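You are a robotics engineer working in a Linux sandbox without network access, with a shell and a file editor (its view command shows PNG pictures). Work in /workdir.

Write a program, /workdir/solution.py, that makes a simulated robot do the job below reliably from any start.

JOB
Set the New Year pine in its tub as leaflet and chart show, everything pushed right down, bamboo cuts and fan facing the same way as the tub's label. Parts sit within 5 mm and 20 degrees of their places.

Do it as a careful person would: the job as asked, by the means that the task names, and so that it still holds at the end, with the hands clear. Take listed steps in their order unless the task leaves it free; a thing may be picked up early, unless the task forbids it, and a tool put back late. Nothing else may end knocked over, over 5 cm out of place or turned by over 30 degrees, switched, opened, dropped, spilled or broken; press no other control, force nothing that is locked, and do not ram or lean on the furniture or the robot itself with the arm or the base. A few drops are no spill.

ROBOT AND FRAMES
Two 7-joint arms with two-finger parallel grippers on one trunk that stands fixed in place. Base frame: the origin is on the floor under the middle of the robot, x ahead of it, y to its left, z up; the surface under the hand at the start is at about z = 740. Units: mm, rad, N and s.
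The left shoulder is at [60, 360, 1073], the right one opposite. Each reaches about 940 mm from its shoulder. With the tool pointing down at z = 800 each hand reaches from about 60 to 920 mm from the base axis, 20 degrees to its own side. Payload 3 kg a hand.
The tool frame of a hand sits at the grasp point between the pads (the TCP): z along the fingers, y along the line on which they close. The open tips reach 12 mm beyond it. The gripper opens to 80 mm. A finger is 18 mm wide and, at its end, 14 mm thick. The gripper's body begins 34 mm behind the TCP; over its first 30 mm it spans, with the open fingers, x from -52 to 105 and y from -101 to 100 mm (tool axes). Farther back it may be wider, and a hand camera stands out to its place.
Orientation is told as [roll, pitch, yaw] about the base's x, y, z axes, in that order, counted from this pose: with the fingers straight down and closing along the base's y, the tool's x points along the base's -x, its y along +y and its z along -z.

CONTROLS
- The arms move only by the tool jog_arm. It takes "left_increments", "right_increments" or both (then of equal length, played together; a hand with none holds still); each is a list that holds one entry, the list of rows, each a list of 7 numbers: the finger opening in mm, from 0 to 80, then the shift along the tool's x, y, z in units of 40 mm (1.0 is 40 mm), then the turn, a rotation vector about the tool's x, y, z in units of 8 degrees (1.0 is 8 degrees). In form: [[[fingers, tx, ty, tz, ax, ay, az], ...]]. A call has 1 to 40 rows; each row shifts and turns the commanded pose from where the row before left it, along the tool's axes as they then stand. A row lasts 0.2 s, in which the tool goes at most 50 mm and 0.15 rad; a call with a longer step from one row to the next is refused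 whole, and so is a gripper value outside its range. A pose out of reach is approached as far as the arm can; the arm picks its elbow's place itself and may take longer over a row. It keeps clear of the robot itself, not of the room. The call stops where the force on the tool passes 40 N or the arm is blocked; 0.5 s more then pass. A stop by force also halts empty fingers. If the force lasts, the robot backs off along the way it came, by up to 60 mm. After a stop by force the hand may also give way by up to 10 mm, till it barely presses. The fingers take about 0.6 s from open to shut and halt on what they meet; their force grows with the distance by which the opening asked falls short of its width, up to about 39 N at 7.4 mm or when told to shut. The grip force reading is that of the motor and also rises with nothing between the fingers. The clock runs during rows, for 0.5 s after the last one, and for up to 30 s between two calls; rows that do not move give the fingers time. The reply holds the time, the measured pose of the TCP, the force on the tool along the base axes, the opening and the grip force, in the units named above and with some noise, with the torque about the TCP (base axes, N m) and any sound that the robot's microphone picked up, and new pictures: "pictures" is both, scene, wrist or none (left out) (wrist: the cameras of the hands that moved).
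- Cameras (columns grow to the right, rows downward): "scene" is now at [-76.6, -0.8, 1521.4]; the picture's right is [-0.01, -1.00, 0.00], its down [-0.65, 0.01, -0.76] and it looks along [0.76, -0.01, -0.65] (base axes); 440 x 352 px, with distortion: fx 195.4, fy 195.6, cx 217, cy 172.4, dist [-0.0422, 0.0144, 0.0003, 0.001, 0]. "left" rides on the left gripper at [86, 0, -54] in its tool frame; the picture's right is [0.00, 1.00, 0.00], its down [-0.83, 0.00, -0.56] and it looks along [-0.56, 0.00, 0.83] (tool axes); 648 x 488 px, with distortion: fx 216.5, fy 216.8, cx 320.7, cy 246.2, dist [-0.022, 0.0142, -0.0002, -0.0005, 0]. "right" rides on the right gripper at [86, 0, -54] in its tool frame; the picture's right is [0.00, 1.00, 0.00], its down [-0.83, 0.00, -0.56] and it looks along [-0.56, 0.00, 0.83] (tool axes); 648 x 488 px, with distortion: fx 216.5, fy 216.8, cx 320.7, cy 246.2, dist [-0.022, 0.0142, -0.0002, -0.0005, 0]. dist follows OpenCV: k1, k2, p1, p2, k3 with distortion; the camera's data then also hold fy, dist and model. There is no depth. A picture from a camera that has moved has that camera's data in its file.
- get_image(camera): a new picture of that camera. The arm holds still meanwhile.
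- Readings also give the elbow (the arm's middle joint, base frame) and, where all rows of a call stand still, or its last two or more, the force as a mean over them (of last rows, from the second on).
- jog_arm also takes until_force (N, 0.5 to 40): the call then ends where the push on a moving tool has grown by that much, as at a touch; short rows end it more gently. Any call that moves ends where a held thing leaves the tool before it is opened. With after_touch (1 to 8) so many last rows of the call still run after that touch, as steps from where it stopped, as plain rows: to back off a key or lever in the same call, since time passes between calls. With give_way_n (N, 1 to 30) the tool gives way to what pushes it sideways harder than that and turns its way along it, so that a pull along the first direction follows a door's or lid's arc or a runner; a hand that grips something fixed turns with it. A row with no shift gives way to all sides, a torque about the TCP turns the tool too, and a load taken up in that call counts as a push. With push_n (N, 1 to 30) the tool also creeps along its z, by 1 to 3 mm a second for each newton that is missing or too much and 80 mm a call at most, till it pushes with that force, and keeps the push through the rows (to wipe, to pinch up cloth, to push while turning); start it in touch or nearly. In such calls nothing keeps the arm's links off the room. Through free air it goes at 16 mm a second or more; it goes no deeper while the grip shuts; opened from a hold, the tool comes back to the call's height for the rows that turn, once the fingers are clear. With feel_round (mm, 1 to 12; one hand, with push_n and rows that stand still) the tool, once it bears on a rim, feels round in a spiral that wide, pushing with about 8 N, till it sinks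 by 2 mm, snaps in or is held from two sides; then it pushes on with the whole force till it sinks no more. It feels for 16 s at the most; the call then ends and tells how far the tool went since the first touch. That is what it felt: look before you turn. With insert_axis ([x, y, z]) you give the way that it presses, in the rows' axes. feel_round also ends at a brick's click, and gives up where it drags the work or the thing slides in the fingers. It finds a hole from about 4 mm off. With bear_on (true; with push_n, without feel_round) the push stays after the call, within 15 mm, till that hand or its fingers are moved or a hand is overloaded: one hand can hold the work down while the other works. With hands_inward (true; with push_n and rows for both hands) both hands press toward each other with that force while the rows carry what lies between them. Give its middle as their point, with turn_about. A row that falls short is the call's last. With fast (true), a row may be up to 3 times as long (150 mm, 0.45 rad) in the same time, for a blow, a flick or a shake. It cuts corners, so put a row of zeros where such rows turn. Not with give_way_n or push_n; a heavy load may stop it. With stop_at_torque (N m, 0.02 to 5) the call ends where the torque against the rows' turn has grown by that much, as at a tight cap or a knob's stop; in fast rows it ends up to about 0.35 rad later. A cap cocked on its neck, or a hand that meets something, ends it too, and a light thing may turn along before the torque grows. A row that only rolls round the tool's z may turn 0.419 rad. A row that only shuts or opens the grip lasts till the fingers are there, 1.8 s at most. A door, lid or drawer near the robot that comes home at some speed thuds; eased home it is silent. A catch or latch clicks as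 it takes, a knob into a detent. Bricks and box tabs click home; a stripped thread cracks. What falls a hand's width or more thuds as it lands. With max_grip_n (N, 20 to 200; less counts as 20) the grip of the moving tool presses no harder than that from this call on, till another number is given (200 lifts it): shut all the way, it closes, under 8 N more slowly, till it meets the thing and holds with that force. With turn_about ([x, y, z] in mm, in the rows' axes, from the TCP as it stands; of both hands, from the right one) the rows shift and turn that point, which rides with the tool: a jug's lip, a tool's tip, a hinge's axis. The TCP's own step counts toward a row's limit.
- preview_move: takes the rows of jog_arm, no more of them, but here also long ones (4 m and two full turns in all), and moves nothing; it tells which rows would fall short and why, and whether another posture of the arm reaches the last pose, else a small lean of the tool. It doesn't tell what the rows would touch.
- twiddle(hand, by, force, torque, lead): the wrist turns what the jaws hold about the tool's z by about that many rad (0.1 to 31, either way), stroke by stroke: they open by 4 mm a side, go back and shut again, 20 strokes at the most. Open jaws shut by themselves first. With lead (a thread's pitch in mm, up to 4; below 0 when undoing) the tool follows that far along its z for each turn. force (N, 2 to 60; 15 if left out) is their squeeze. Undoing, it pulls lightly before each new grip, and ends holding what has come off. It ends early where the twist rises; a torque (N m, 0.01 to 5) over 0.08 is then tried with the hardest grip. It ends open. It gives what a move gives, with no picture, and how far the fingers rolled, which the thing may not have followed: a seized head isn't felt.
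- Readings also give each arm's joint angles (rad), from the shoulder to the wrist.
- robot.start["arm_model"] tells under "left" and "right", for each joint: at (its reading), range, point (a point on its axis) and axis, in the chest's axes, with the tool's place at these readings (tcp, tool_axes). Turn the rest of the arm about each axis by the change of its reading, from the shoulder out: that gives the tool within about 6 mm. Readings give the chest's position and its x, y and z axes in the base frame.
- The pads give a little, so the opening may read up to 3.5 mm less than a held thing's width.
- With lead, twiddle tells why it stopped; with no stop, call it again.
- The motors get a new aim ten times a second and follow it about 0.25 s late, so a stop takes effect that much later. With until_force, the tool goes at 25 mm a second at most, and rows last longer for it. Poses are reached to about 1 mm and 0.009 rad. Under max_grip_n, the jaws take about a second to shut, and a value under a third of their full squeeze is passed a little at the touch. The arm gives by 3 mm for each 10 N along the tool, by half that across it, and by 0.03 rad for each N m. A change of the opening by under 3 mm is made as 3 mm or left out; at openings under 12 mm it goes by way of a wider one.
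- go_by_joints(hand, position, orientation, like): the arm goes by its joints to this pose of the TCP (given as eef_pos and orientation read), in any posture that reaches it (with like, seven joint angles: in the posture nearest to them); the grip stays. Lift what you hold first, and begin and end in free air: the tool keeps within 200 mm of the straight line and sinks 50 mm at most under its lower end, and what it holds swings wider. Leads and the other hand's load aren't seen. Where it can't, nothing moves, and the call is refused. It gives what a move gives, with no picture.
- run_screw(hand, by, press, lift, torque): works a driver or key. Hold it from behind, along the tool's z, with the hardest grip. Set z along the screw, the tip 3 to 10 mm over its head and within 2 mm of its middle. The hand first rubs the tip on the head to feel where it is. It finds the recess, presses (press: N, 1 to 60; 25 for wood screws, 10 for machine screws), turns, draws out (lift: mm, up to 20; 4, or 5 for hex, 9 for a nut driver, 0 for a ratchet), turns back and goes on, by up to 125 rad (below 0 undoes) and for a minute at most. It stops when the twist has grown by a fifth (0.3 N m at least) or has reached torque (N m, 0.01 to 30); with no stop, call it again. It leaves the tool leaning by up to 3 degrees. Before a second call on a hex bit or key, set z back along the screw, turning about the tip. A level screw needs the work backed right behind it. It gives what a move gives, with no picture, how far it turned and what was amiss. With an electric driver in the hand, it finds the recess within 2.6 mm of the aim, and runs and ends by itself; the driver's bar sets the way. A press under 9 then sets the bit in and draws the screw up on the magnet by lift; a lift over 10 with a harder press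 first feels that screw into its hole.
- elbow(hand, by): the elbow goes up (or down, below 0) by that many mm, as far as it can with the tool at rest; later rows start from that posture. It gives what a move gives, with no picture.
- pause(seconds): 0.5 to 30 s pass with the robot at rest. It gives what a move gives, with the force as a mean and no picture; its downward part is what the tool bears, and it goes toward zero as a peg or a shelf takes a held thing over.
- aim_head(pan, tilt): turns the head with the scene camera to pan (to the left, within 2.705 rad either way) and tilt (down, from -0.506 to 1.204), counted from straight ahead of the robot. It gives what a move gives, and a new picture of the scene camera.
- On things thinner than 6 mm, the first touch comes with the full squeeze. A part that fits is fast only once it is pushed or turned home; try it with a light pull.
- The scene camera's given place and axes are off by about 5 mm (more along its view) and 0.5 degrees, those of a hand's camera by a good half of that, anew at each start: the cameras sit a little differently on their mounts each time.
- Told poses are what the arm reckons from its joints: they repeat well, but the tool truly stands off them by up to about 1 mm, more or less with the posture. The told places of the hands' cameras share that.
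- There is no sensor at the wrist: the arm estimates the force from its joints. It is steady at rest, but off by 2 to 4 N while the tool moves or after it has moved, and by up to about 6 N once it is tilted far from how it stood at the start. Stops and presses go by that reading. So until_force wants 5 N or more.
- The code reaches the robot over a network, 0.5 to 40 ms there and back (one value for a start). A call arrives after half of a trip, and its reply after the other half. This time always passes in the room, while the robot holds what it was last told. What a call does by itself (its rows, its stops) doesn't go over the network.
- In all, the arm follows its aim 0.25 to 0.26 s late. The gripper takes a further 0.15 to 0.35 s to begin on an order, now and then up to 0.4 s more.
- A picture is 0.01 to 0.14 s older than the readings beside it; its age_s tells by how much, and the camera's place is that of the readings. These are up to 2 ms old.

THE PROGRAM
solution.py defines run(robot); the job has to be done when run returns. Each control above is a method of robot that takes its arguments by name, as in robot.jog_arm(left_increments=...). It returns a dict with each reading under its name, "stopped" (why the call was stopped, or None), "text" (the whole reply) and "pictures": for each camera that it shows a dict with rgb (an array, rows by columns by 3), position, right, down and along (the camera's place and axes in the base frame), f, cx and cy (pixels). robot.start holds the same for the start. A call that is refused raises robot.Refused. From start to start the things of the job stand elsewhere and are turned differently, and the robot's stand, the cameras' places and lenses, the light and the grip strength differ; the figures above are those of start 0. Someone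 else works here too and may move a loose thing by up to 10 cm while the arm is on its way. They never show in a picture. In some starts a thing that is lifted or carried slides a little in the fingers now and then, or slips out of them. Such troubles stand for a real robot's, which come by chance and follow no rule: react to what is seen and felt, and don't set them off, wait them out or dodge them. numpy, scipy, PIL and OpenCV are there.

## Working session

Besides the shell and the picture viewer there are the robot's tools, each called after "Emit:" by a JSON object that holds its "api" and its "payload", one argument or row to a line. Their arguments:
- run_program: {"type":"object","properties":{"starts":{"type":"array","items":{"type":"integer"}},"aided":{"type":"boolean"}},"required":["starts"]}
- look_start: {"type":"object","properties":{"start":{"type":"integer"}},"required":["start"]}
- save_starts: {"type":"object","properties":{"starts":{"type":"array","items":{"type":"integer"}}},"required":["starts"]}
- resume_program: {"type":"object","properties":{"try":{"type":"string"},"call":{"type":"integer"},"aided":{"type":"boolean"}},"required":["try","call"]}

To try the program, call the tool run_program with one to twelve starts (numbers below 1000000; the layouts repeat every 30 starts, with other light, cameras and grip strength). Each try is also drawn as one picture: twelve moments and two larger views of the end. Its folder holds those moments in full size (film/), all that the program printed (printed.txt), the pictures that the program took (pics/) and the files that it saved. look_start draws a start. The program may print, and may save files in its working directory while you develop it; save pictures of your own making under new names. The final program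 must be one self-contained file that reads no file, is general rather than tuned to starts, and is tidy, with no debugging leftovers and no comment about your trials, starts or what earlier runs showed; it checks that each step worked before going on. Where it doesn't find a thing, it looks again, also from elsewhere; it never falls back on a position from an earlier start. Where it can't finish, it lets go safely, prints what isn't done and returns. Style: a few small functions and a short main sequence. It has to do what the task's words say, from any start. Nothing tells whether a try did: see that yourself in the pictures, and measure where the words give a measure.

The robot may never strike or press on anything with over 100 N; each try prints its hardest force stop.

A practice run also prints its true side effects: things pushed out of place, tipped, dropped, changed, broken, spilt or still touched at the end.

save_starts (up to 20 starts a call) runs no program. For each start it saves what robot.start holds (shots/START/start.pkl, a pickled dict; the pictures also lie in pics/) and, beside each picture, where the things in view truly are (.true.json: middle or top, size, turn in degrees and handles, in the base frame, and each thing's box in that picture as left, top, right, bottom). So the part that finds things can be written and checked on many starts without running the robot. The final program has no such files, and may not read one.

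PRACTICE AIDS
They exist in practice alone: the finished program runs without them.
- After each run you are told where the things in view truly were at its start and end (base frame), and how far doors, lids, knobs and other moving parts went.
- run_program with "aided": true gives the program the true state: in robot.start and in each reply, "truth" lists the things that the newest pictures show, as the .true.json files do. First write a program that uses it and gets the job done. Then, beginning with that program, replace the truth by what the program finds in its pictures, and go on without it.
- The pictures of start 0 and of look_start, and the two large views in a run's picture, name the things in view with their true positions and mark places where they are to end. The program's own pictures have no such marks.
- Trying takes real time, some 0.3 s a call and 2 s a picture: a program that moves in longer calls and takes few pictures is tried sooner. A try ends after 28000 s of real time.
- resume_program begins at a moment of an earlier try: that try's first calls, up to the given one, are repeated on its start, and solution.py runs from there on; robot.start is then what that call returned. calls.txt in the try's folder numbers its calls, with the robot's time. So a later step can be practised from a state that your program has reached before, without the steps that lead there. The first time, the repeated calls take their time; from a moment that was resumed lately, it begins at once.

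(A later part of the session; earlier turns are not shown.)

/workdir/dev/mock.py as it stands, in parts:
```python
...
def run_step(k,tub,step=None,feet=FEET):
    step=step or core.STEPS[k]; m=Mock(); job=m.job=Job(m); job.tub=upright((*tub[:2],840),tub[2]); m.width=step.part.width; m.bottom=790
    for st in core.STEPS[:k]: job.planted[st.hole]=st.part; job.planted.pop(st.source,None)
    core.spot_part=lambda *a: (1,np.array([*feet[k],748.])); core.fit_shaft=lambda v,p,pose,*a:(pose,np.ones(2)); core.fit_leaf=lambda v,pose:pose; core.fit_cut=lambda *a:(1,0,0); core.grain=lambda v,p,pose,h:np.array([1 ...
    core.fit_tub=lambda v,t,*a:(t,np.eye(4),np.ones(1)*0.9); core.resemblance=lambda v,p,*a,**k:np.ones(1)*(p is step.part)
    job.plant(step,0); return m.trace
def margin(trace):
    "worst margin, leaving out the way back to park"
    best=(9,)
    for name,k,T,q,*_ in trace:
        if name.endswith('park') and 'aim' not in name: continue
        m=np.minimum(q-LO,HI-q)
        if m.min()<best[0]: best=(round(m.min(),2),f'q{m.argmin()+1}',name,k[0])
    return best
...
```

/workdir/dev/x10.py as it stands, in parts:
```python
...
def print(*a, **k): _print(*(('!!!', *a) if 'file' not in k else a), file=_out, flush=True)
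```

```bash
cd /workdir; sed -n 470,930p dev/core.py
```

```text
                return
        raise OutOfReach(f'the {self.side} arm fell short')

    def feel(self, *way, pace, force):
        """Go along the way till the push grows by that force, and tell whether it did."""
        return bool(self.jog(self.steps(way, pace), until_force=force)['stopped'])

    def view(self):
        return View(self.robot.get_image(camera=self.side)['pictures'][self.side], self.pose @ self.mount)

    def look(self, *way):
        """A view from the end of the way, once the arm has come to rest."""
        self.jog(self.steps(way, 40) + [np.zeros(6)] * 5)
        return self.view()

    def look_at(self, point, yaw, dip, back, up):
        """A view from back and above the point, heading by that yaw to the hand's own side."""
        return self.look(self.camera_at(placed(upright(point, yaw * self.sign), (-back, 0, up)), yaw * self.sign, dip))

    def grip(self, opening):
        self.opening, self.held = min(opening, 80), None
        self.jog([np.zeros(6)])

    def twist(self, tool):
        """How far the wrist is from the middle of its range at this pose with the fingers down."""
        return wrapped(bearing(tool[:3, 1]) - bearing(tool[:3, 3] - self.shoulder) - 90 + 45 * self.sign)

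    def swing(self, pose):
        """Go to a pose with the fingers down, turning the way round that the wrist has room for."""
        middle = tool_at((self.pose + pose)[:3, 3] / 2, 0, 90)
        halfway = (self.twist(self.pose) + self.twist(pose)) / 2
        self.move(middle @ spin(self.twist(middle) - halfway), pose)

    def room(self, tool, width, posts):
        """The arm's room at this pose with the fingers down, among posts given as x, y, top and radius."""
        arm = (tool[:3, 3] - self.shoulder) * [1, 1, 0]
        fingers = [(0, side * (width / 2 + 15), -12, 13) for side in (-1, 1)]
        wrist = [(*tool[:3, 3] - back * unit(arm) + up * UP, 64) for back, up in ((88, 156), (180, 196))]
        hand = [(*placed(tool, (x, y, -z)), radius) for x, y, z, radius in HAND_PLAN + fingers]
        discs = np.array(hand + wrist)[:, None]
        gaps = np.maximum(norm((discs - posts)[..., :2], axis=-1) - (discs + posts)[..., 3], (discs - posts)[..., 2])
        return min(gaps.min(), 800 - norm(arm)) if abs(self.twist(tool)) < 145 else 0

    def camera_at(self, position, yaw, dip):
        return tool_at(position, yaw, dip) @ frame(-self.mount[:3, 3])

    def carrying(self, *way):
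        """The tool's poses that put the held part at these."""
        return [pose @ inv(self.held) for pose in way]

    def park(self, posture=ELBOW_UP):
        """Wait high and to the side, and undo any twist that the arm has gathered."""
        pose = tool_at((470, 330 * self.sign, 1170), -15 * self.sign, 55)
        self.move(frame((*pose[:2, 3] - self.pose[:2, 3], 0)) @ raised(self.pose, 1120))
        angles = Rotation.from_matrix((pose @ FINGERS_DOWN)[:3, :3]).as_euler('xyz')
        goal = dict(hand=self.side, position=pose[:3, 3].tolist(), orientation=angles.tolist(), like=posture)
        for _ in range(2):
            with suppress(self.robot.Refused):
                return self.read(self.robot.go_by_joints(**goal))
            self.move(pose)

    def stand_aside(self):
        """Go outward from the waiting place, so that the other arm can reach across."""
        self.move(frame((0, 110 * self.sign, 0)) @ self.pose)

    def survey(self, y, height, attempt):
        """Three views of the table about that y; each attempt takes them from other places."""
        x, y, z = 450 - 20 * (attempt % 3), y + 12 * (attempt % 2), height + 30 * (attempt % 3)
        shifts = self.sign * np.array([100, 0, -100])
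        return [self.look(self.camera_at((x, y + shift, z), -shift / 8, 60)) for shift in shifts]

    def overlook(self, ys, height):
        """Views from above those ys on the hand's own side, by turns from nearer and farther."""
        return [self.look(self.camera_at((x, y * self.sign, height), 0, 90)) for x, y in zip(cycle((490, 590)), ys)]

    def close_in(self, grasp, width):
        """Bring the open fingers round a standing part of that width."""
        self.opening = width + 24
        self.move(backed(grasp, 70, 90), backed(grasp, 45, 45))
        self.reach(grasp, pace=20)

    def hold(self, pose, width):
        """Close the fingers on the part at this pose."""
        self.grip(0)
        if abs(self.gap - width) > 7:
            raise Setback('the fingers did not close on it')
        self.held = inv(self.pose) @ pose

    def pull_out(self, part, pose, depth):
        """Grip the part that stands at this pose and draw it out of its hole. Tells how far it slid in the fingers."""
        level = (inv(pose) @ self.pose)[2, 3]
        heights = np.arange(max(level - 110, 40), min(level + 25, part.length - 3))
        before = grain(self.view(), part, pose, heights)
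        self.hold(pose, part.width)
        self.move(*self.carrying(pose @ frame((0, 0, depth + 8))), pace=15)
        view = self.view()
        slide = max(range(-5, 40), key=lambda slide: before @ grain(view, part, self.pose @ self.held, heights - slide))
        self.held = self.held @ frame(-slide * UP)
        return slide

    def take_across(self, part, pose, posts, lowest, tilt):
        """Grip the lying part from above, tilted about its axis, as square and as central as there is room for."""
        level = lying(pose[:3, 3] - 4 * UP, unit(pose[:3, 2] * [1, 1, 0])) @ tool_at((0, 0, 0), tilt, 0)
        grasps = []
        for (height, width), flip, skew in product(holds(part), (0, 180), (0, -20, 20)):
            square = raised(frame(height * pose[:3, 2]) @ level @ spin(flip), lowest)
            room = self.room(square @ spin(skew), width + abs(skew) / 3, posts)
            if room > 2:
                merit = min(room, 20) - abs(height - 0.6 * part.length) / 15 - abs(skew) / 2
                grasps.append((merit, height, skew, width, square))
        while grasps:
            _, height, skew, width, square = max(grasps, key=lambda grasp: grasp[0])
            tool, self.opening = square @ spin(skew), width + 16 + abs(skew) / 3
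            self.swing(raised(tool, self.pose[2, 3]))
            self.reach(tool @ frame((0, 0, -120)), pace=25)
            self.feel(tool, pace=4, force=8)
            if norm((self.pose - tool)[:3, 3]) < 6:
                return self.hold(tool @ inv(square) @ pose, width)  # the closing fingers turn it square
            self.move(raised(tool, 1120), pace=25)
            grasps = [grasp for grasp in grasps if abs(grasp[1] - height) > 15]
        raise Setback('there is no room to grip it where it lies')

    def lay_down(self, pose, lowest):
        """Lay the held part at that pose, over the top of everything if the way is long."""
        tool, = self.carrying(pose)
        height = 1120 if norm((tool - self.pose)[:3, 3]) > 80 else tool[2, 3] + 25
        self.move(frame(25 * UP) @ self.pose, pace=10)
        self.move(raised(self.pose, height))
        self.swing(raised(tool, height))
        self.reach(frame(25 * UP) @ tool, pace=30)
        self.feel(raised(frame(-15 * UP) @ tool, lowest), pace=3, force=6)
        self.move(frame(1.5 * UP) @ self.pose)
        self.grip(self.gap + 16)
        self.move(self.pose @ frame((0, 0, -60)), pace=15)

    def height_over(self, seat):
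        return (inv(seat) @ self.pose @ self.held)[2, 3]

    def push_down(self, seat):
        """Push the held part down the hole that it is in, and tell whether it met the seat."""
        return any(self.feel(frame((0, 0, -self.height_over(seat) - 14)) @ self.pose, pace=4, force=force)
                   and self.height_over(seat) < leeway for force, leeway in ((8, 3), (16, 10)))

    def insert(self, seat, depth):
        """Feel the held part into the hole over that seat and push it down. Tells whether it met the seat."""
        def at(height, nudge=(0, 0)):
            return seat @ frame((*nudge, depth + height)) @ inv(self.held)

        self.move(at(20), pace=25)
        if self.feel(at(7), pace=4, force=8):
            return False
        for nudge in ((0, 0), (1.5, 0), (-1.5, 0), (0, 1.5), (0, -1.5)):
            self.reach(at(7, nudge), pace=10)
            self.feel(at(5, nudge), at(-14, nudge), pace=1.2, force=6)
            if self.height_over(seat) < depth - 8 and self.push_down(seat):
                return True
            self.move(frame((0, 0, depth + 7 - self.height_over(seat))) @ self.pose, pace=10)
        return False

    def draw_back(self):
        self.move(backed(self.pose, 0, 40), backed(self.pose, 70, 70), pace=25)

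    def let_go(self, width):
        """Open the fingers and draw them off along themselves, then back and up."""
        self.grip(width + 16)
        clear = self.pose @ frame((0, 0, -60))
        self.move(clear, pace=20)
        self.move(raised(backed(clear, 70, 30), 1060))


# ---------------------------------------------------------------- the job

class Job:
    def __init__(self, robot):
        self.hands = {side: Hand(robot, side) for side in ('left', 'right')}
        self.to_do, self.tub, self.planted, self.origin = list(STEPS), None, {}, None

    def hands_for(self, step):
        """The hand that does the step, and the other one."""
        return sorted(self.hands.values(), key=lambda hand: hand.side != step.side)

    def seat(self, hole, yaw=0):
        return self.tub @ upright((*HOLES[hole][:2], -HOLE_DEPTH), yaw)

    def presence(self, views, parts):
        """How well the views show these parts standing in their holes."""
        return np.mean([resemblance(views, parts[hole], self.seat(hole)[None, :3, 3], in_tub=True) for hole in parts])

    def calibrate(self):
        """Find the tub, learn from it how each camera sits on its hand, and make the two arms agree on its place."""
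        hands = self.hands.values()
        for hand in hands:
            hand.move(raised(hand.pose, 1120))
            hand.park()
        for attempt in range(TRIES):
            middle = spot_tub([hand.look() for hand in hands], TABLE + TUB_HEIGHT, {})[:3, 3]
            tubs, remounts, shares = zip(*(self.circle_tub(hand, middle + 8 * attempt * UP) for hand in hands))
            if np.min(shares) > 0.7 and norm((tubs[0] - tubs[1])[:3, 3]) < 8:
                self.tub = tubs[0]
                for hand, tub, remount in zip(hands, tubs, remounts):
                    hand.mount, hand.bias = hand.mount @ remount, (self.tub - tub)[:3, 3]
                    hand.pose = frame(hand.bias) @ hand.pose
                return
        raise Setback('the tub was not found')

    def circle_tub(self, hand, middle):
        stands = (-50, 55, 130, 175), (-25, 88, 110, 190), (30, 55, 130, 175), (0, 45, 200, 130)
        views = [hand.look_at(middle, *stand) for stand in stands]
        hand.move(raised(hand.pose, 1100))
        hand.park()
        guess = spot_tub(views, TABLE + TUB_HEIGHT, {})
        return fit_tub(views, guess, HOLES, (20, 20, 10, 10), (10, 5, 2.5, 2), doubt=1)

    def refind_tub(self, step, attempt):
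        hand, other = self.hands_for(step)
        hand.park(step.posture)
        views = other.survey(0, 1100, attempt)
        other.park()
        self.tub = spot_tub(views, self.tub[2, 3], self.planted)

    def find(self, step, attempt):
        """The rough pose of the step's part, and how deep it is sunk. Later attempts also search the middle."""
        hand = self.hands[step.side]
        if step.source:
            if attempt:
                self.refind_tub(step, attempt)
            return self.seat(step.source), HOLE_DEPTH
        spots = [spot_part(hand.survey(y, TABLE + step.part.length + 165, attempt), step.part, self.tub, y)
                 for y in ((40 * hand.sign, 280 * hand.sign) if attempt > 1 else (280 * hand.sign,))]
        score, foot = max(spots, key=lambda spot: spot[0])
        hand.move(raised(hand.pose, 1080))
        if score < 0.32:
            raise Missing('it was not found')
        return upright(foot, 0), HOLDER_DEPTH

    def inspect(self, step, attempt, pose, depth):
        """The pose of the step's part, from two views close by."""
        hand, part, grasp = self.hands[step.side], step.part, grasp_of(step)
        hand.move(raised(backed(pose @ grasp, 90, 90), 1060))
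        views = [hand.look(backed(pose @ grasp, 70, 90, side * (55 - 4 * attempt))) for side in (-1, 1)]
        pose, shares = fit_shaft(views, part, pose, (depth + 6, part.shaft), depth, (8, 8, 0.01, 1, 1))
        if shares.min() < 0.4:
            raise Missing('it is not where it was seen')
        if part not in BAMBOOS:
            return fit_leaf(views, pose) if part is FAN else pose
        if part is not max(BAMBOOS, key=lambda kind: resemblance(views, kind, pose[None, :3, 3])[0]):
            raise Missing('what stands there is another bamboo')
        return pose @ spin(fit_cut(views, part, pose, 60, 14)[1])

    def pick(self, step, attempt):
        hand = self.hands[step.side]
        pose, depth = self.find(step, attempt)
        if step.posture is not ELBOW_UP:
            hand.park(step.posture)
        pose = self.inspect(step, attempt, pose, depth)
        self.origin = pose, depth
        hand.close_in(pose @ grasp_of(step), step.part.width)
        if hand.pull_out(step.part, pose, depth) > 9:
            if hand.push_down(pose):
                hand.grip(step.part.width + 24)
            raise Setback('it slid in the fingers')

    def posts(self):
        """What stands on the table: x, y, top and radius of the tub, and of the parts in it and in their holders."""
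        feet = [(part, self.seat(hole)[:3, 3]) for hole, part in self.planted.items()]
        for hand in self.hands.values():
            views = hand.survey(280 * hand.sign, 1150, 0)
            hand.park()
            for part in (step.part for step in self.to_do[1:] if step.side == hand.side and not step.source):
                _, foot = spot_part(views, part, self.tub, 280 * hand.sign)
                feet += [(part, foot + (0, y, 0)) for y in ((-26, 0, 26) if part is FAN else (0,))]
        parts = [(*foot + part.length * UP, part.width / 2) for part, foot in feet]
        return np.array([(*self.tub[:3, 3], TUB_RADIUS + 8), *parts])

    def lay_out(self, step):
        """Lay a fallen part in the table's free corner, roll a bamboo to suit the grasp, and tell its pose there."""
        (hand, other), part, table = self.hands_for(step), step.part, self.tub[2, 3] - TUB_HEIGHT
        top = upright((CORNER[0], CORNER[1] * hand.sign, table + part.width / 2), CORNER_BEARING * hand.sign)
        goal = lying(placed(top, (-part.length, 0, 0)), top[:3, 0])
        posts = self.posts()
        other.stand_aside()
        views = hand.overlook((-110, 0, 110, 220, 330, 440), 1185)
        for _ in range(2 * TRIES):
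            pose = spot_fallen(views, part, self.tub)
            pose = fit_ends(views, part, pose) if part in BAMBOOS else pose
            near = norm((pose - goal)[:3, 3]) < 50 and pose[:3, 2] @ goal[:3, 2] > 0.95
            if near:
                pose, _ = fit_shaft(views, part, pose, (0, part.shaft), part.length / 2, (6, 4, 6, 4, 3))
            roll = wrapped(fit_cut(views, part, pose, 180, 14)[1] + step.pick) if part in BAMBOOS else 0
            if near and abs(roll) < 8:
                return pose @ spin(roll - step.pick)
            tilt = np.clip(roll / 2, -15, 15) * near
            lowest = table + 15 + abs(tilt) / 2  # keeps the finger tips off the table
            hand.take_across(part, pose, posts, lowest, tilt)
            hand.lay_down(goal @ spin(-2 * tilt), lowest)
            hand.swing(hand.camera_at((560, 480 * hand.sign, 1020), 0, 90))
            views = hand.overlook((540, 500, 440, 400), 1020)
        raise Setback('it could not be laid out')

    def fetch(self, step):
        """Take up a fallen part by its top, and tell the step as it stands with that grasp."""
        hand, pose = self.hands[step.side], self.lay_out(step)
        step = step._replace(dip=min(step.dip, 50 + np.degrees(pose[2, 2])))
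        grasp = lying(pose[:3, 3], pose[:3, 2]) @ grasp_of(step._replace(pick=0))
        over = tool_at(grasp[:3, 3] + 220 * UP, bearing(pose[:3, 2]), 90)
        hand.opening = step.part.width + 24
        hand.swing(over)
        hand.reach(frame(40 * UP) @ grasp, pace=25)
        hand.feel(grasp, pace=3, force=7)
        hand.hold(pose, step.part.width)
        hand.move(frame(40 * UP) @ hand.pose, pace=15)
        hand.move(raised(over, 1120), tool_at((520, 400 * hand.sign, 1180), 0, 65))
        return step

    def measure(self, step, attempt):
        """Show the part's foot to both cameras, learn how it sits in the fingers, and tell whether that worked."""
        (hand, other), part = self.hands_for(step), step.part
        shown = frame(hand.station, (0, 60 - step.dip, 0)) @ spin(-step.pick)  # the lean spares the wrist
        high, over = raised(hand.pose @ hand.held, CARRY_HEIGHT), frame(125 * UP) @ shown
        view = hand.look(*hand.carrying(high, raised(over, CARRY_HEIGHT), shown))
        views = view, other.look_at(hand.station, 6 * attempt - 70, 55, 260, 170)
        other.park()
        span, pivot = (0, min(part.shaft - 20, 80)), part.length - step.below
        fits = [fit_shaft(views, part, hand.pose @ hand.held @ frame(-slide * UP), span, pivot, (1, 1, 4, 1.5, 1.5))
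                for slide in (0, 12, 24)]
        pose, shares = max(fits, key=lambda fit: fit[1] @ (1, 3))  # the side view tells best where the part ends
        if shares.mean() > 0.55:
            hand.held = inv(hand.pose) @ pose
        hand.move(*hand.carrying(over))
        return shares.mean() > 0.55

    def aim(self, step, attempt):
        """Bring the part up to its hole, and tell whether the camera finds the hole near where it is expected."""
        (hand, other), seat = self.hands_for(step), self.seat(step.hole, step.place - step.pick)
        ready = backed(frame(HOLE_DEPTH * UP) @ seat @ inv(hand.held), 70, 60, step.aside * (1 + attempt % 3 / 4))
        other.stand_aside()
        hand.move(drawn_in(ready, 560))
        view = hand.look(ready)
        free = [hole for hole in HOLES if hole not in self.planted]
        tub, _, _ = fit_tub([view], self.tub, free, (2, 2, 0.01, 0.3), (8, 4, 2))
        tub, _, (share,) = fit_tub([view], tub, [step.hole], (2, 2, 0.01, 0.01), (2.5, 2))
        if share > 0.75:
            self.tub = tub
        return share > 0.75

    def deliver(self, step):
        """Put the held part on the bottom of its hole. Someone may have moved the tub meanwhile."""
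        hand, other = self.hands_for(step)
        for attempt in range(TRIES):
            if not self.measure(step, attempt):
                continue
            if step.part in BAMBOOS and (inv(hand.held) - grasp_of(step))[2, 3] > 15:
                raise Setback('the fingers have slid up to its cut, where it may turn')
            if attempt or self.planted and self.presence([other.look()], self.planted) < 0.3:
                self.refind_tub(step, attempt)
            if self.aim(step, attempt):
                if hand.insert(self.seat(step.hole, step.place - step.pick), HOLE_DEPTH):
                    return
                hand.draw_back()
        raise Setback('it did not go into its hole')

    def check(self, step):
        """Tell whether the part stands in its hole, and turn a bamboo there till its cut faces the label's way."""
        hand, part, seat = self.hands[step.side], step.part, self.seat(step.hole)
        grasp = grasp_of(step._replace(pick=step.place))
        hand.move(raised(backed(seat @ grasp, 90, 90), 1060))
        for _ in range(TRIES):
            views = [hand.look(backed(seat @ grasp, 75, 90, side)) for side in (-35, 35)]
            _, _, open_rim = fit_tub(views, self.tub, [step.hole], (2, 2, 0.01, 0.01), (4, 2.5, 2))
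            score, yaw, _ = fit_cut(views, part, seat, 90, 7) if part in BAMBOOS else (0, 0, 0)
            shows = score > 0.35 if part in BAMBOOS else self.presence(views, {step.hole: part}) > 0.15
            stands = shows and open_rim.mean() < 0.97
            if not stands or abs(yaw) < 12:
                hand.park()
                return stands
            start, end = (seat @ spin(np.clip(turn / 2, -10, 10)) for turn in (yaw, -yaw))
            hand.close_in(start @ grasp, part.width)
            hand.hold(start, part.width)
            hand.move(end @ grasp, pace=15)
            hand.let_go(part.width)
        raise Setback('its cut does not face the right way')

    def take(self, step, attempt):
        """Take the part from where it stands or lies, and tell the step as it stands with that grasp."""
        try:
            self.pick(step, attempt)
        except Missing:
            if not attempt or step.part is FAN:
                raise
            return self.fetch(step)
        return step

    def plant(self, step, attempt):
        if attempt > 1:
            self.refind_tub(step, attempt)
        if attempt and self.check(step):  # it may have dropped into its hole
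            return
        self.deliver(self.take(step, attempt))
        self.hands[step.side].let_go(step.part.width)
        if not self.check(step):
            raise Setback('it does not stand in its hole')

    def put_back(self, step):
        """Put the held part into the hole that it came from or, failing that, down on the table's front."""
        hand = self.hands[step.side]
        hand.move(*hand.carrying(raised(hand.pose @ hand.held, CARRY_HEIGHT)))
        hand.park(step.posture)
        for attempt in range(TRIES):
            if self.measure(step, attempt) and self.origin:
                seat, depth = self.origin
                hand.move(*hand.carrying(drawn_in(raised(seat, CARRY_HEIGHT), 560), raised(seat, CARRY_HEIGHT)))
                if hand.insert(seat, depth):
                    return
        self.measure(step, 0)
        hand.feel(*hand.carrying(upright(hand.station - 40 * UP, -step.pick)), pace=4, force=8)

    def recover(self, step):
        """Free the hand and clear both hands."""
        hand, other = self.hands_for(step)
        for _ in range(2):
            with suppress(Setback):
                if hand.held is not None:
                    self.put_back(step)
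                break
        hand.let_go(step.part.width + 8)
        hand.park(step.posture)
        other.park()

    def carry_out(self, step):
        self.origin = None
        for attempt in range(TRIES):
            try:
                self.plant(step, attempt)
                self.planted[step.hole] = step.part
                return self.planted.pop(step.source, None)
            except Setback as setback:
                print(f'The {step.part.name} needs another try: {setback}.')
                self.recover(step)
                if isinstance(setback, OutOfReach):
                    step = step._replace(posture=ELBOW_UP if step.posture is ELBOW_OUT else ELBOW_OUT)
        raise Setback(f'no try with the {step.part.name} worked')


def run(robot):
    job = Job(robot)
    try:
        job.calibrate()
        while job.to_do:
            job.carry_out(job.to_do[0])
            del job.to_do[0]
    except (Setback, robot.Refused) as reason:
        print(f'Stopped: {reason}. Not planted: {", ".join(dict.fromkeys(step.part.name for step in job.to_do))}.')
    else:
        print('The New Year pine is set up.')
```

```bash
cd /workdir; cp dev/core.py dev/core_v7b.py; cat dev/m6.py; cat dev/build.sh; cat dev/sum.py; sed -n 1,140p dev/mock.py
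```

```text
from mock import *
from geo import BODY
from scipy.spatial.distance import cdist
from multiprocessing import Pool
def shape(side,T,q):
    t,R,P,X=fk(side,q); L=np.linspace(0,1,6)[:,None]; fl=placed(T,(0,0,-160))
    pts=[(P[3]+(P[4]-P[3])*0+(P[5]-P[3])*L,65),(P[5]+(fl-P[5])*L,55),(placed(T,BODY[::9]),0)]
    return np.vstack([p for p,r in pts]),np.concatenate([[r]*len(p) for p,r in pts])
def gap(a,b): return (cdist(a[0],b[0])-a[1][:,None]-b[1]).min()
def job(a):
    k,tub=a; m=Mock(); S={s:shape(s,m.T[s],m.q[s]) for s in m.T}; R={}; mg=margin(tr:=run_step(k,tub))
    for name,side,T,q,*_ in tr[::2]:
        S[side]=shape(side,T,q); R[name]=min(R.get(name,999),gap(S['left'],S['right']))
    return k,tub,R,mg
if __name__=='__main__':
    print('blocked case',gap(shape('right',tool_at((561,148,1057),-17.5,50),np.array([0.398,0.511,0.66,1.607,-1.105,1.175,1.768])),shape('left',tool_at((470,330,1170),-15,55),np.array([0.101,-0.787,-0.049,2.73,0.141,0.604,-0.293]))))
    X=Pool(8).map(job,[(k,t) for k in range(10) for t in [(x,y,w) for x in (692,770) for y in (-50,50) for w in (-35,35)]])
    for k in range(10):
        W={}
        for kk,t,R,mg in X:
            if kk==k:
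                for n,d in R.items():
                    if d<W.get(n,(999,))[0]: W[n]=(round(d),t)
        print(k,min((x[3],x[1]) for x in X if x[0]==k),[(n,*v) for n,v in sorted(W.items(),key=lambda x:x[1][0])[:3]])
cd /workdir && cat dev/core.py dev/wrap.py $1 > solution.py && python -m py_compile solution.py
import sys,re,numpy as np
for run in sys.argv[1:]:
    T=open(run+'/dev.txt').read().split('\n'); E=[];R=[];S=[];tc=[];F=[]
    for l in T:
        if l.startswith('====='): tc.append(0)
        m=re.match(r'\s+END \[(.*?)\] tilt (\d+) yaw (\S+) \[(\S+),',l)
        if m: E.append(f"{np.linalg.norm([float(x) for x in m[1].split()]):.1f}"+(f"/y{float(m[3]):.0f}" if len(E) in (0,1,2,6) and abs(float(m[3]))>4 else '')+('' if 788<float(m[4])<791 else '/z'+m[4]))
        if ' resemblance ' in l or ' presence ' in l: R.append(float(l.split()[2]))
        if ' touch ' in l and tc: tc[-1]+=1
        m=re.search(r'fit_shaft.*\[([\d. ]+)\] *$',l)
        if m: F.append(min(float(x) for x in m[1].split()))
        if re.search('STOP|REFUSED|REFIND|SOUND|!!!',l) and 'set up' not in l: S.append(l.strip()[:100])
        m=re.search(r'SHORT \w+ \[(.*?)\]',l)
        if m and np.linalg.norm([float(x) for x in m[1].split()])>6: S.append(l.strip()[:130])
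    print(run[5:],*E,'| res',min(R),'fit',min(F),'touch',''.join(map(str,tc)))
    for s in S: print('     ',s)
"""kinematic mock: runs core.Job steps with perfect vision"""
import sys; sys.path.insert(0,'/workdir'); sys.path.insert(0,'/workdir/dev')
import core, kin
from core import *
from kin import LO,HI,allik,PTS
np.set_printoptions(suppress=True,precision=2,linewidth=220)
def fk(side,q):
    s=-1 if side=='left' else 1; R=np.eye(3); t=np.array([60,-360*s,1073.]); P=np.empty((7,3)); X=np.empty((7,3)); C,S=np.cos(q),np.sin(q)
    for k in range(7):
        P[k]=R@PTS[k]+t; c,n=C[k],S[k]
        if k%2: X[k]=R[:,1]; R=R@np.array([[c,0,n],[0,1,0],[-n,0,c]])
        else: X[k]=s*R[:,2]; n*=s; R=R@np.array([[c,-n,0],[n,c,0],[0,0,1]])
        t=P[k]-R@PTS[k]
    return R@[-88,0,907]+t,R,P,X
def ikstep(side,q,T):
    t,R,P,X=fk(side,q); D=T[:3,:3]@R.T; e=np.r_[(T[:3,3]-t)/1000,(D[2,1]-D[1,2])/2,(D[0,2]-D[2,0])/2,(D[1,0]-D[0,1])/2]
    d=(t-P)/1000; J=np.vstack([X[:,1]*d[:,2]-X[:,2]*d[:,1],X[:,2]*d[:,0]-X[:,0]*d[:,2],X[:,0]*d[:,1]-X[:,1]*d[:,0],X.T])
    dq=J.T@np.linalg.solve(J@J.T+1e-6*np.eye(6),e); return q+dq*min(1,0.3/max(abs(dq).max(),1e-9))
FEET={0:(770,360),1:(770,280),2:(770,200),3:(770,-200),4:(770,-360),6:(630,220),7:(630,-320),8:(630,-220),9:(770,-280)}
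class Mock:
    class Refused(Exception): pass
    def __init__(s):
        s.T={k:tool_at((470,330*g,1170),-15*g,55) for k,g in (('left',1),('right',-1))}; s.q={}; s.trace=[]; s.job=None; s.gap=dict(left=80,right=80)
        for k in s.T: s.q[k]=s.nearest(k,core.ELBOW_UP)
        s.start=s.reply()
    def nearest(s,k,like,cache={}):
        key=(k,tuple(like),tuple(s.T[k].round(2).ravel()))
        if key not in cache:
            Q=allik(k,s.T[k][:3,3],s.T[k][:3,:3],n=300,margin=0.02); cache[key]=Q[norm(Q-like,axis=1).argmin()]
        return cache[key]
    def reply(s,stopped=None):
        r=dict(stopped=stopped,pictures={})
        for k,T in s.T.items():
            r.update({k+'_orientation':Rotation.from_matrix((T@FINGERS_DOWN)[:3,:3]).as_euler('xyz'),k+'_eef_pos':T[:3,3].copy(),k+'_finger_gap':s.gap[k],k+'_grasp_force':20,k+'_joint angles':s.q[k]})
            C=T@frame((86.3,0,-54.1),(0,-33.8,0))@frame(turn=(0,0,90)); r['pictures'][k]=dict(right=C[:3,0],down=C[:3,1],along=C[:3,2],position=C[:3,3],rgb=np.zeros((2,2,3)),f=1,cx=0,cy=0)
        return r
    def jog_arm(s,until_force=None,pictures=None,**kw):
        (k,rows),=kw.items(); k=k.split('_')[0]; hand=s.job.hands[k]; fr=sys._getframe(1); names=[]
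        while fr.f_code.co_name not in('run_step','<module>'): names.append(fr.f_code.co_name); fr=fr.f_back
        name='.'.join(n for n in names[::-1] if n not in('plant','deliver','jog','move','<listcomp>'))
        for r in rows[0]:
            s.gap[k]=r[0] or s.width; sh,tu=np.array(r[1:4])*40,np.array(r[4:])*8; T0=s.T[k]; n=int(max(norm(sh)/14,norm(tu)/2.6))+1
            if norm(sh)+norm(tu)<1e-6: continue
            for j in range(1,n+1):
                T=T0@frame(sh*j/n,tu*j/n); s.q[k]=ikstep(k,s.q[k],T); s.trace.append((name,k,T,s.q[k],s.gap[k],hand.held))
            s.T[k]=T
            if until_force and hand.held is not None and ((T@hand.held)[2,3]<s.bottom if 'insert' in name else T[2,3]<755): return s.reply('touch')
        return s.reply()
    def get_image(s,camera): return s.reply()
    def go_by_joints(s,hand,position,orientation,like):
        if s.job.hands[hand].held is not None: raise s.Refused()
        s.T[hand]=frame(position,Rotation.from_euler('xyz',orientation).as_rotvec(degrees=True))@FINGERS_DOWN; s.q[hand]=s.nearest(hand,like); return s.reply()
def run_step(k,tub,step=None,feet=FEET):
    step=step or core.STEPS[k]; m=Mock(); job=m.job=Job(m); job.tub=upright((*tub[:2],840),tub[2]); m.width=step.part.width; m.bottom=790
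    for st in core.STEPS[:k]: job.planted[st.hole]=st.part; job.planted.pop(st.source,None)
    core.spot_part=lambda *a: (1,np.array([*feet[k],748.])); core.fit_shaft=lambda v,p,pose,*a:(pose,np.ones(2)); core.fit_leaf=lambda v,pose:pose; core.fit_cut=lambda *a:(1,0,0); core.grain=lambda v,p,pose,h:np.array([1,h[0]/1e3]); core.Job.presence=lambda *a:1
    core.fit_tub=lambda v,t,*a:(t,np.eye(4),np.ones(1)*0.9); core.resemblance=lambda v,p,*a,**k:np.ones(1)*(p is step.part)
    job.plant(step,0); return m.trace
def margin(trace):
    "worst margin, leaving out the way back to park"
    best=(9,)
    for name,k,T,q,*_ in trace:
        if name.endswith('park') and 'aim' not in name: continue
        m=np.minimum(q-LO,HI-q)
        if m.min()<best[0]: best=(round(m.min(),2),f'q{m.argmin()+1}',name,k[0])
    return best
TUBS=[(x,y,w) for x in (692,770) for y in (-48,45) for w in (-35,0,35)]
if __name__=='__main__':
    exec(sys.argv[2] if len(sys.argv)>2 else '')
    for k in eval(sys.argv[1]):
        R=sorted((margin(run_step(k,t)),t) for t in TUBS)
        print(k,[r[0][0] for r in R[::2]] and np.array([r[0][0] for r in R]),R[0],R[3],flush=True)
```

```bash
cd /workdir/dev; cat > m7.py <<'E'
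import sys,importlib.util
spec=importlib.util.spec_from_file_location('core',sys.argv[1]); m=importlib.util.module_from_spec(spec); sys.modules['core']=m; spec.loader.exec_module(m)
from mock import *
for t in [(692,50,35),(692,50,30),(692,0,35),(730,50,35),(770,50,35),(692,-50,35),(692,50,-35),(692,50,0)]:
    tr=run_step(6,t); print(t,margin(tr))
E
python m7.py core_v7.py; echo; python m7.py core.py; cd ..; python - <<'E'
import glob,json,re
for s in range(30):
    pass
import os
print(os.listdir('shots')[:40])
E
```

```text
(692, 50, 35) (np.float64(-0.14), 'q7', 'aim.look', 'l')
(692, 50, 30) (np.float64(-0.09), 'q7', 'aim.look', 'l')
(692, 0, 35) (np.float64(-0.14), 'q7', 'aim.look', 'l')
(730, 50, 35) (np.float64(-0.14), 'q7', 'aim.look', 'l')
(770, 50, 35) (np.float64(-0.14), 'q7', 'aim.look', 'l')
(692, -50, 35) (np.float64(-0.12), 'q7', 'aim.look', 'l')
(692, 50, -35) (np.float64(0.25), 'q4', 'measure.look_at.look', 'r')
(692, 50, 0) (np.float64(0.25), 'q4', 'measure.look_at.look', 'r')

(692, 50, 35) (np.float64(-0.14), 'q7', 'aim', 'l')
(692, 50, 30) (np.float64(-0.09), 'q7', 'aim', 'l')
(692, 0, 35) (np.float64(-0.14), 'q7', 'aim', 'l')
(730, 50, 35) (np.float64(-0.14), 'q7', 'aim', 'l')
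(770, 50, 35) (np.float64(-0.14), 'q7', 'aim', 'l')
(692, -50, 35) (np.float64(-0.12), 'q7', 'aim', 'l')
(692, 50, -35) (np.float64(0.25), 'q4', 'measure.look_at.look', 'r')
(692, 50, 0) (np.float64(0.25), 'q4', 'measure.look_at.look', 'r')
['3', '8', '5', '17', '9', '2', '11', '13', '6', '14', '19', '7', '0', '10', '18', '15', '12', '16', '4', '1']
```

```bash
cd /workdir; sh dev/build.sh; wc -l solution.py
```

```text
1036 solution.py
```

Emit:
{"api": "run_program", "payload": {
  "starts": [50,260,261,262,263,264,265,266,267,268],
  "aided": true
}}

```text
start 50: the program ran to its end; ended at 898 s after 593 calls; force stops 0; side effects: none; picture: runs/043_start50/film.png
truly, at the start (base frame, mm): straw tub middle [733.0, 30.0, 790.0], turned -120.0 degrees; tall bamboo middle [770.0, 360.0, 898.0], turned -90.0 degrees; medium bamboo middle [770.0, 200.0, 873.0], turned -90.0 degrees; short bamboo middle [770.0, 280.0, 850.0], turned -90.0 degrees; pine sprig middle [772.0, -199.0, 851.0], turned -90.0 degrees; pine sprig middle [770.0, -358.0, 851.0], turned -90.0 degrees; gold fan middle [629.0, 220.0, 815.0], turned -90.0 degrees; plum blossom sprig middle [770.0, -280.0, 839.0], turned -90.0 degrees; red berry sprig middle [630.0, -220.0, 829.0], turned -90.0 degrees; purple rosette middle [630.0, -320.0, 796.0], turned -90.0 degrees
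truly, at the end (base frame, mm): straw tub middle [733.0, 30.0, 790.0], turned -120.0 degrees; tall bamboo middle [773.0, 8.0, 940.0], turned -123.0 degrees; medium bamboo middle [754.0, 41.0, 915.0], turned -123.0 degrees; short bamboo middle [734.0, 9.0, 892.0], turned -119.0 degrees; pine sprig middle [720.0, -31.0, 892.0], turned -110.0 degrees; pine sprig middle [781.0, 72.0, 892.0], turned -126.0 degrees; gold fan middle [719.0, 39.0, 857.0], turned -119.0 degrees; plum blossom sprig middle [734.0, 89.0, 881.0], turned -113.0 degrees; red berry sprig middle [683.0, 0.0, 871.0], turned -112.0 degrees; purple rosette middle [684.0, 58.0, 838.0], turned -127.0 degrees
The tall bamboo needs another try: it slipped out of the fingers.
The medium bamboo needs another try: it slipped out of the fingers.
The New Year pine is set up.

start 260: the program ran to its end; ended at 720 s after 487 calls; force stops 0; side effects: none; picture: runs/043_start260/film.png
truly, at the start (base frame, mm): straw tub middle [733.0, 30.0, 790.0], turned -120.0 degrees; tall bamboo middle [770.0, 360.0, 898.0], turned -90.0 degrees; medium bamboo middle [770.0, 200.0, 873.0], turned -90.0 degrees; short bamboo middle [770.0, 280.0, 850.0], turned -90.0 degrees; pine sprig middle [772.0, -199.0, 851.0], turned -90.0 degrees; pine sprig middle [770.0, -358.0, 851.0], turned -90.0 degrees; gold fan middle [629.0, 220.0, 815.0], turned -90.0 degrees; plum blossom sprig middle [770.0, -280.0, 839.0], turned -90.0 degrees; red berry sprig middle [630.0, -220.0, 829.0], turned -90.0 degrees; purple rosette middle [630.0, -320.0, 796.0], turned -90.0 degrees
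truly, at the end (base frame, mm): straw tub middle [733.0, 30.0, 790.0], turned -120.0 degrees; tall bamboo middle [774.0, 8.0, 940.0], turned -121.0 degrees; medium bamboo middle [753.0, 41.0, 915.0], turned -120.0 degrees; short bamboo middle [734.0, 9.0, 892.0], turned -119.0 degrees; pine sprig middle [722.0, -31.0, 892.0], turned -111.0 degrees; pine sprig middle [780.0, 72.0, 893.0], turned -126.0 degrees; gold fan middle [719.0, 39.0, 857.0], turned -120.0 degrees; plum blossom sprig middle [735.0, 90.0, 882.0], turned -113.0 degrees; red berry sprig middle [684.0, 0.0, 871.0], turned -112.0 degrees; purple rosette middle [684.0, 59.0, 838.0], turned -130.0 degrees
The New Year pine is set up.

start 261: the program ran to its end; ended at 725 s after 487 calls; force stops 0; side effects: none; picture: runs/043_start261/film.png
truly, at the start (base frame, mm): straw tub middle [763.0, 18.0, 790.0], turned -56.0 degrees; tall bamboo middle [770.0, 360.0, 898.0], turned -90.0 degrees; medium bamboo middle [770.0, 200.0, 873.0], turned -90.0 degrees; short bamboo middle [770.0, 280.0, 850.0], turned -90.0 degrees; pine sprig middle [772.0, -199.0, 851.0], turned -90.0 degrees; pine sprig middle [770.0, -358.0, 851.0], turned -90.0 degrees; gold fan middle [629.0, 220.0, 815.0], turned -90.0 degrees; plum blossom sprig middle [770.0, -280.0, 839.0], turned -90.0 degrees; red berry sprig middle [630.0, -220.0, 829.0], turned -90.0 degrees; purple rosette middle [630.0, -320.0, 796.0], turned -90.0 degrees
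truly, at the end (base frame, mm): straw tub middle [763.0, 18.0, 790.0], turned -56.0 degrees; tall bamboo middle [801.0, 44.0, 940.0], turned -55.0 degrees; medium bamboo middle [762.0, 40.0, 915.0], turned -56.0 degrees; short bamboo middle [783.0, 10.0, 892.0], turned -56.0 degrees; pine sprig middle [813.0, -20.0, 892.0], turned -47.0 degrees; pine sprig middle [746.0, 78.0, 892.0], turned -60.0 degrees; gold fan middle [749.0, 9.0, 857.0], turned -56.0 degrees; plum blossom sprig middle [711.0, 45.0, 882.0], turned -53.0 degrees; red berry sprig middle [770.0, -41.0, 871.0], turned -48.0 degrees; purple rosette middle [716.0, -14.0, 838.0], turned -63.0 degrees
The New Year pine is set up.

start 262: the program ran to its end; ended at 722 s after 487 calls; force stops 0; side effects: none; picture: runs/043_start262/film.png
truly, at the start (base frame, mm): straw tub middle [713.0, -43.0, 790.0], turned -98.0 degrees; tall bamboo middle [770.0, 360.0, 898.0], turned -90.0 degrees; medium bamboo middle [770.0, 200.0, 873.0], turned -90.0 degrees; short bamboo middle [770.0, 280.0, 850.0], turned -90.0 degrees; pine sprig middle [772.0, -199.0, 851.0], turned -90.0 degrees; pine sprig middle [770.0, -358.0, 851.0], turned -90.0 degrees; gold fan middle [629.0, 220.0, 815.0], turned -90.0 degrees; plum blossom sprig middle [770.0, -280.0, 839.0], turned -90.0 degrees; red berry sprig middle [630.0, -220.0, 829.0], turned -90.0 degrees; purple rosette middle [630.0, -320.0, 796.0], turned -90.0 degrees
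truly, at the end (base frame, mm): straw tub middle [713.0, -43.0, 790.0], turned -98.0 degrees; tall bamboo middle [758.0, -48.0, 940.0], turned -98.0 degrees; medium bamboo middle [727.0, -26.0, 915.0], turned -100.0 degrees; short bamboo middle [722.0, -62.0, 892.0], turned -97.0 degrees; pine sprig middle [725.0, -103.0, 892.0], turned -88.0 degrees; pine sprig middle [741.0, 13.0, 892.0], turned -105.0 degrees; gold fan middle [696.0, -41.0, 857.0], turned -98.0 degrees; plum blossom sprig middle [692.0, 14.0, 881.0], turned -91.0 degrees; red berry sprig middle [678.0, -90.0, 871.0], turned -90.0 degrees; purple rosette middle [656.0, -35.0, 838.0], turned -108.0 degrees
The New Year pine is set up.

start 263: the program ran to its end; ended at 726 s after 487 calls; force stops 0; side effects: none; picture: runs/043_start263/film.png
truly, at the start (base frame, mm): straw tub middle [741.0, -35.0, 790.0], turned -99.0 degrees; tall bamboo middle [770.0, 360.0, 898.0], turned -90.0 degrees; medium bamboo middle [770.0, 200.0, 873.0], turned -90.0 degrees; short bamboo middle [770.0, 280.0, 850.0], turned -90.0 degrees; pine sprig middle [772.0, -199.0, 851.0], turned -90.0 degrees; pine sprig middle [770.0, -358.0, 851.0], turned -90.0 degrees; gold fan middle [629.0, 220.0, 815.0], turned -90.0 degrees; plum blossom sprig middle [770.0, -280.0, 839.0], turned -90.0 degrees; red berry sprig middle [630.0, -220.0, 829.0], turned -90.0 degrees; purple rosette middle [630.0, -320.0, 796.0], turned -90.0 degrees
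truly, at the end (base frame, mm): straw tub middle [741.0, -35.0, 790.0], turned -99.0 degrees; tall bamboo middle [787.0, -42.0, 940.0], turned -99.0 degrees; medium bamboo middle [756.0, -18.0, 915.0], turned -99.0 degrees; short bamboo middle [751.0, -55.0, 892.0], turned -100.0 degrees; pine sprig middle [752.0, -96.0, 892.0], turned -89.0 degrees; pine sprig middle [768.0, 23.0, 893.0], turned -106.0 degrees; gold fan middle [724.0, -32.0, 857.0], turned -99.0 degrees; plum blossom sprig middle [721.0, 20.0, 882.0], turned -92.0 degrees; red berry sprig middle [706.0, -82.0, 871.0], turned -91.0 degrees; purple rosette middle [685.0, -25.0, 838.0], turned -109.0 degrees
The New Year pine is set up.

start 264: the program ran to its end; ended at 739 s after 493 calls; force stops 0; side effects: none; picture: runs/043_start264/film.png
truly, at the start (base frame, mm): straw tub middle [715.0, -17.0, 790.0], turned -124.0 degrees; tall bamboo middle [770.0, 360.0, 898.0], turned -90.0 degrees; medium bamboo middle [770.0, 200.0, 873.0], turned -90.0 degrees; short bamboo middle [770.0, 280.0, 850.0], turned -90.0 degrees; pine sprig middle [772.0, -199.0, 851.0], turned -90.0 degrees; pine sprig middle [770.0, -358.0, 851.0], turned -90.0 degrees; gold fan middle [629.0, 220.0, 815.0], turned -90.0 degrees; plum blossom sprig middle [770.0, -280.0, 839.0], turned -90.0 degrees; red berry sprig middle [630.0, -220.0, 829.0], turned -90.0 degrees; purple rosette middle [630.0, -320.0, 796.0], turned -90.0 degrees
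truly, at the end (base frame, mm): straw tub middle [715.0, -17.0, 790.0], turned -124.0 degrees; tall bamboo middle [753.0, -43.0, 940.0], turned -125.0 degrees; medium bamboo middle [735.0, -9.0, 915.0], turned -123.0 degrees; short bamboo middle [714.0, -39.0, 892.0], turned -125.0 degrees; pine sprig middle [697.0, -77.0, 892.0], turned -114.0 degrees; pine sprig middle [766.0, 19.0, 893.0], turned -130.0 degrees; gold fan middle [702.0, -9.0, 857.0], turned -125.0 degrees; plum blossom sprig middle [720.0, 42.0, 881.0], turned -117.0 degrees; red berry sprig middle [663.0, -47.0, 872.0], turned -116.0 degrees; purple rosette middle [668.0, 14.0, 838.0], turned -134.0 degrees
The New Year pine is set up.

start 265: the program ran to its end; ended at 799 s after 519 calls; force stops 0; side effects: none; picture: runs/043_start265/film.png
truly, at the start (base frame, mm): straw tub middle [748.0, -33.0, 790.0], turned -123.0 degrees; tall bamboo middle [770.0, 360.0, 898.0], turned -90.0 degrees; medium bamboo middle [770.0, 200.0, 873.0], turned -90.0 degrees; short bamboo middle [770.0, 280.0, 850.0], turned -90.0 degrees; pine sprig middle [772.0, -199.0, 851.0], turned -90.0 degrees; pine sprig middle [770.0, -358.0, 851.0], turned -90.0 degrees; gold fan middle [629.0, 220.0, 815.0], turned -90.0 degrees; plum blossom sprig middle [770.0, -280.0, 839.0], turned -90.0 degrees; red berry sprig middle [630.0, -220.0, 829.0], turned -90.0 degrees; purple rosette middle [630.0, -320.0, 796.0], turned -90.0 degrees
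truly, at the end (base frame, mm): straw tub middle [748.0, -33.0, 790.0], turned -123.0 degrees; tall bamboo middle [786.0, -58.0, 940.0], turned -122.0 degrees; medium bamboo middle [768.0, -24.0, 915.0], turned -119.0 degrees; short bamboo middle [748.0, -54.0, 892.0], turned -124.0 degrees; pine sprig middle [732.0, -94.0, 892.0], turned -114.0 degrees; pine sprig middle [797.0, 5.0, 892.0], turned -130.0 degrees; gold fan middle [735.0, -24.0, 857.0], turned -123.0 degrees; plum blossom sprig middle [755.0, 27.0, 882.0], turned -120.0 degrees; red berry sprig middle [696.0, -62.0, 871.0], turned -115.0 degrees; purple rosette middle [700.0, -2.0, 838.0], turned -133.0 degrees
The medium bamboo needs another try: it slipped out of the fingers.
The New Year pine is set up.

start 266: the program ran to its end; ended at 760 s after 496 calls; force stops 0; side effects: none; picture: runs/043_start266/film.png
truly, at the start (base frame, mm): straw tub middle [734.0, 4.0, 790.0], turned -115.0 degrees; tall bamboo middle [770.0, 360.0, 898.0], turned -90.0 degrees; medium bamboo middle [770.0, 200.0, 873.0], turned -90.0 degrees; short bamboo middle [770.0, 280.0, 850.0], turned -90.0 degrees; pine sprig middle [772.0, -199.0, 851.0], turned -90.0 degrees; pine sprig middle [770.0, -358.0, 851.0], turned -90.0 degrees; gold fan middle [629.0, 220.0, 815.0], turned -90.0 degrees; plum blossom sprig middle [770.0, -280.0, 839.0], turned -90.0 degrees; red berry sprig middle [630.0, -220.0, 829.0], turned -90.0 degrees; purple rosette middle [630.0, -320.0, 796.0], turned -90.0 degrees
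truly, at the end (base frame, mm): straw tub middle [734.0, 4.0, 790.0], turned -115.0 degrees; tall bamboo middle [777.0, -15.0, 940.0], turned -115.0 degrees; medium bamboo middle [754.0, 16.0, 915.0], turned -115.0 degrees; short bamboo middle [738.0, -17.0, 892.0], turned -115.0 degrees; pine sprig middle [728.0, -58.0, 892.0], turned -105.0 degrees; pine sprig middle [778.0, 49.0, 892.0], turned -121.0 degrees; gold fan middle [720.0, 11.0, 857.0], turned -115.0 degrees; plum blossom sprig middle [733.0, 63.0, 882.0], turned -108.0 degrees; red berry sprig middle [687.0, -32.0, 871.0], turned -107.0 degrees; purple rosette middle [685.0, 28.0, 838.0], turned -124.0 degrees
The New Year pine is set up.

start 267: the program ran to its end; ended at 779 s after 521 calls; force stops 0; side effects: none; picture: runs/043_start267/film.png
truly, at the start (base frame, mm): straw tub middle [759.0, 13.0, 790.0], turned -58.0 degrees; tall bamboo middle [770.0, 360.0, 898.0], turned -90.0 degrees; medium bamboo middle [770.0, 200.0, 873.0], turned -90.0 degrees; short bamboo middle [770.0, 280.0, 850.0], turned -90.0 degrees; pine sprig middle [772.0, -199.0, 851.0], turned -90.0 degrees; pine sprig middle [770.0, -358.0, 851.0], turned -90.0 degrees; gold fan middle [629.0, 220.0, 815.0], turned -90.0 degrees; plum blossom sprig middle [770.0, -280.0, 839.0], turned -90.0 degrees; red berry sprig middle [630.0, -220.0, 829.0], turned -90.0 degrees; purple rosette middle [630.0, -320.0, 796.0], turned -90.0 degrees
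truly, at the end (base frame, mm): straw tub middle [759.0, 13.0, 790.0], turned -58.0 degrees; tall bamboo middle [798.0, 38.0, 940.0], turned -58.0 degrees; medium bamboo middle [759.0, 35.0, 915.0], turned -54.0 degrees; short bamboo middle [778.0, 3.0, 892.0], turned -58.0 degrees; pine sprig middle [807.0, -23.0, 893.0], turned -51.0 degrees; pine sprig middle [741.0, 74.0, 893.0], turned -64.0 degrees; gold fan middle [745.0, 4.0, 857.0], turned -58.0 degrees; plum blossom sprig middle [708.0, 41.0, 881.0], turned -55.0 degrees; red berry sprig middle [763.0, -48.0, 872.0], turned -50.0 degrees; purple rosette middle [711.0, -17.0, 838.0], turned -68.0 degrees
The pine sprig needs another try: it slid in the fingers.
The New Year pine is set up.

start 268: the program ran to its end; ended at 723 s after 487 calls; force stops 0; side effects: none; picture: runs/043_start268/film.png
truly, at the start (base frame, mm): straw tub middle [726.0, 15.0, 790.0], turned -80.0 degrees; tall bamboo middle [770.0, 360.0, 898.0], turned -90.0 degrees; medium bamboo middle [770.0, 200.0, 873.0], turned -90.0 degrees; short bamboo middle [770.0, 280.0, 850.0], turned -90.0 degrees; pine sprig middle [772.0, -199.0, 851.0], turned -90.0 degrees; pine sprig middle [770.0, -358.0, 851.0], turned -90.0 degrees; gold fan middle [629.0, 220.0, 815.0], turned -90.0 degrees; plum blossom sprig middle [770.0, -280.0, 839.0], turned -90.0 degrees; red berry sprig middle [630.0, -220.0, 829.0], turned -90.0 degrees; purple rosette middle [630.0, -320.0, 796.0], turned -90.0 degrees
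truly, at the end (base frame, mm): straw tub middle [726.0, 15.0, 790.0], turned -80.0 degrees; tall bamboo middle [771.0, 23.0, 940.0], turned -80.0 degrees; medium bamboo middle [735.0, 36.0, 915.0], turned -80.0 degrees; short bamboo middle [740.0, -1.0, 892.0], turned -80.0 degrees; pine sprig middle [756.0, -41.0, 892.0], turned -70.0 degrees; pine sprig middle [735.0, 77.0, 892.0], turned -86.0 degrees; gold fan middle [709.0, 12.0, 857.0], turned -80.0 degrees; plum blossom sprig middle [689.0, 60.0, 881.0], turned -73.0 degrees; red berry sprig middle [707.0, -42.0, 871.0], turned -72.0 degrees; purple rosette middle [670.0, 4.0, 838.0], turned -90.0 degrees
The New Year pine is set up.
```

```bash
cd /workdir; python dev/sum.py runs/043_*
```

```text
043_start260 1.5 1.1 1.0 1.3 2.5 0.5 1.0 1.2 1.7 1.1 | res 0.33 fit 0.35 touch 1111111111
043_start261 0.3 0.9 0.6 0.7 2.0 1.5 0.7 1.0 1.3 0.7 | res 0.33 fit 0.39 touch 1111111111
043_start262 1.5 1.2 0.6 1.4 4.1 0.6 1.2 1.6 0.8 1.8 | res 0.35 fit 0.33 touch 1111111111
043_start263 0.6 1.2 0.7 0.8 3.3 3.5 1.3 1.5 0.9 1.0 | res 0.37 fit 0.37 touch 1111111111
043_start264 0.3 0.8 0.7 0.8 1.0 2.3 0.7 0.8 2.6 1.0 | res 0.34 fit 0.36 touch 3111111111
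043_start265 0.6 1.2 0.1 1.0 2.7 0.8 0.5 1.2 0.8 2.5 | res 0.4 fit 0.36 touch 1111112111
      139 STOP stopped in row 3 (left hand): the held thing left the tool; the commanded pose is now the  
      !!! The medium bamboo needs another try: it slipped out of the fingers.
043_start266 0.5 1.4 1.3 1.0 0.6 1.1 0.6 1.8 0.9 2.5 | res 0.42 fit 0.4 touch 2111113111
043_start267 0.6 1.3 0.4 3.5 3.4 3.8 0.7 0.8 2.1 1.4 | res 0.04 fit 0.33 touch 1111111111
      !!! The pine sprig needs another try: it slid in the fingers.
043_start268 0.3 1.2 0.8 1.7 1.6 0.8 1.3 1.6 1.2 1.5 | res 0.4 fit 0.36 touch 1111111111
043_start50 1.0 1.1 1.7 1.0 0.7 1.6 1.0 0.7 1.2 0.9 | res 0.4 fit 0.4 touch 1111117111
      49 STOP stopped in row 3 (left hand): the held thing left the tool; the commanded pose is now the  [
      !!! The tall bamboo needs another try: it slipped out of the fingers.
      51 SHORT left [ 5.5  14.58 -1.41] [ 729.    357.02 1088.81] [0.019, 0.157, -0.04, 2.021, 0.377, 0.433, -0.567]
      153 REFUSED go_by_joints it found no way there; nothing moved
      172 STOP stopped in row 3 (left hand): the held thing left the tool; the commanded pose is now the  
      !!! The medium bamboo needs another try: it slipped out of the fingers.
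      433 refind_tub REFIND
```

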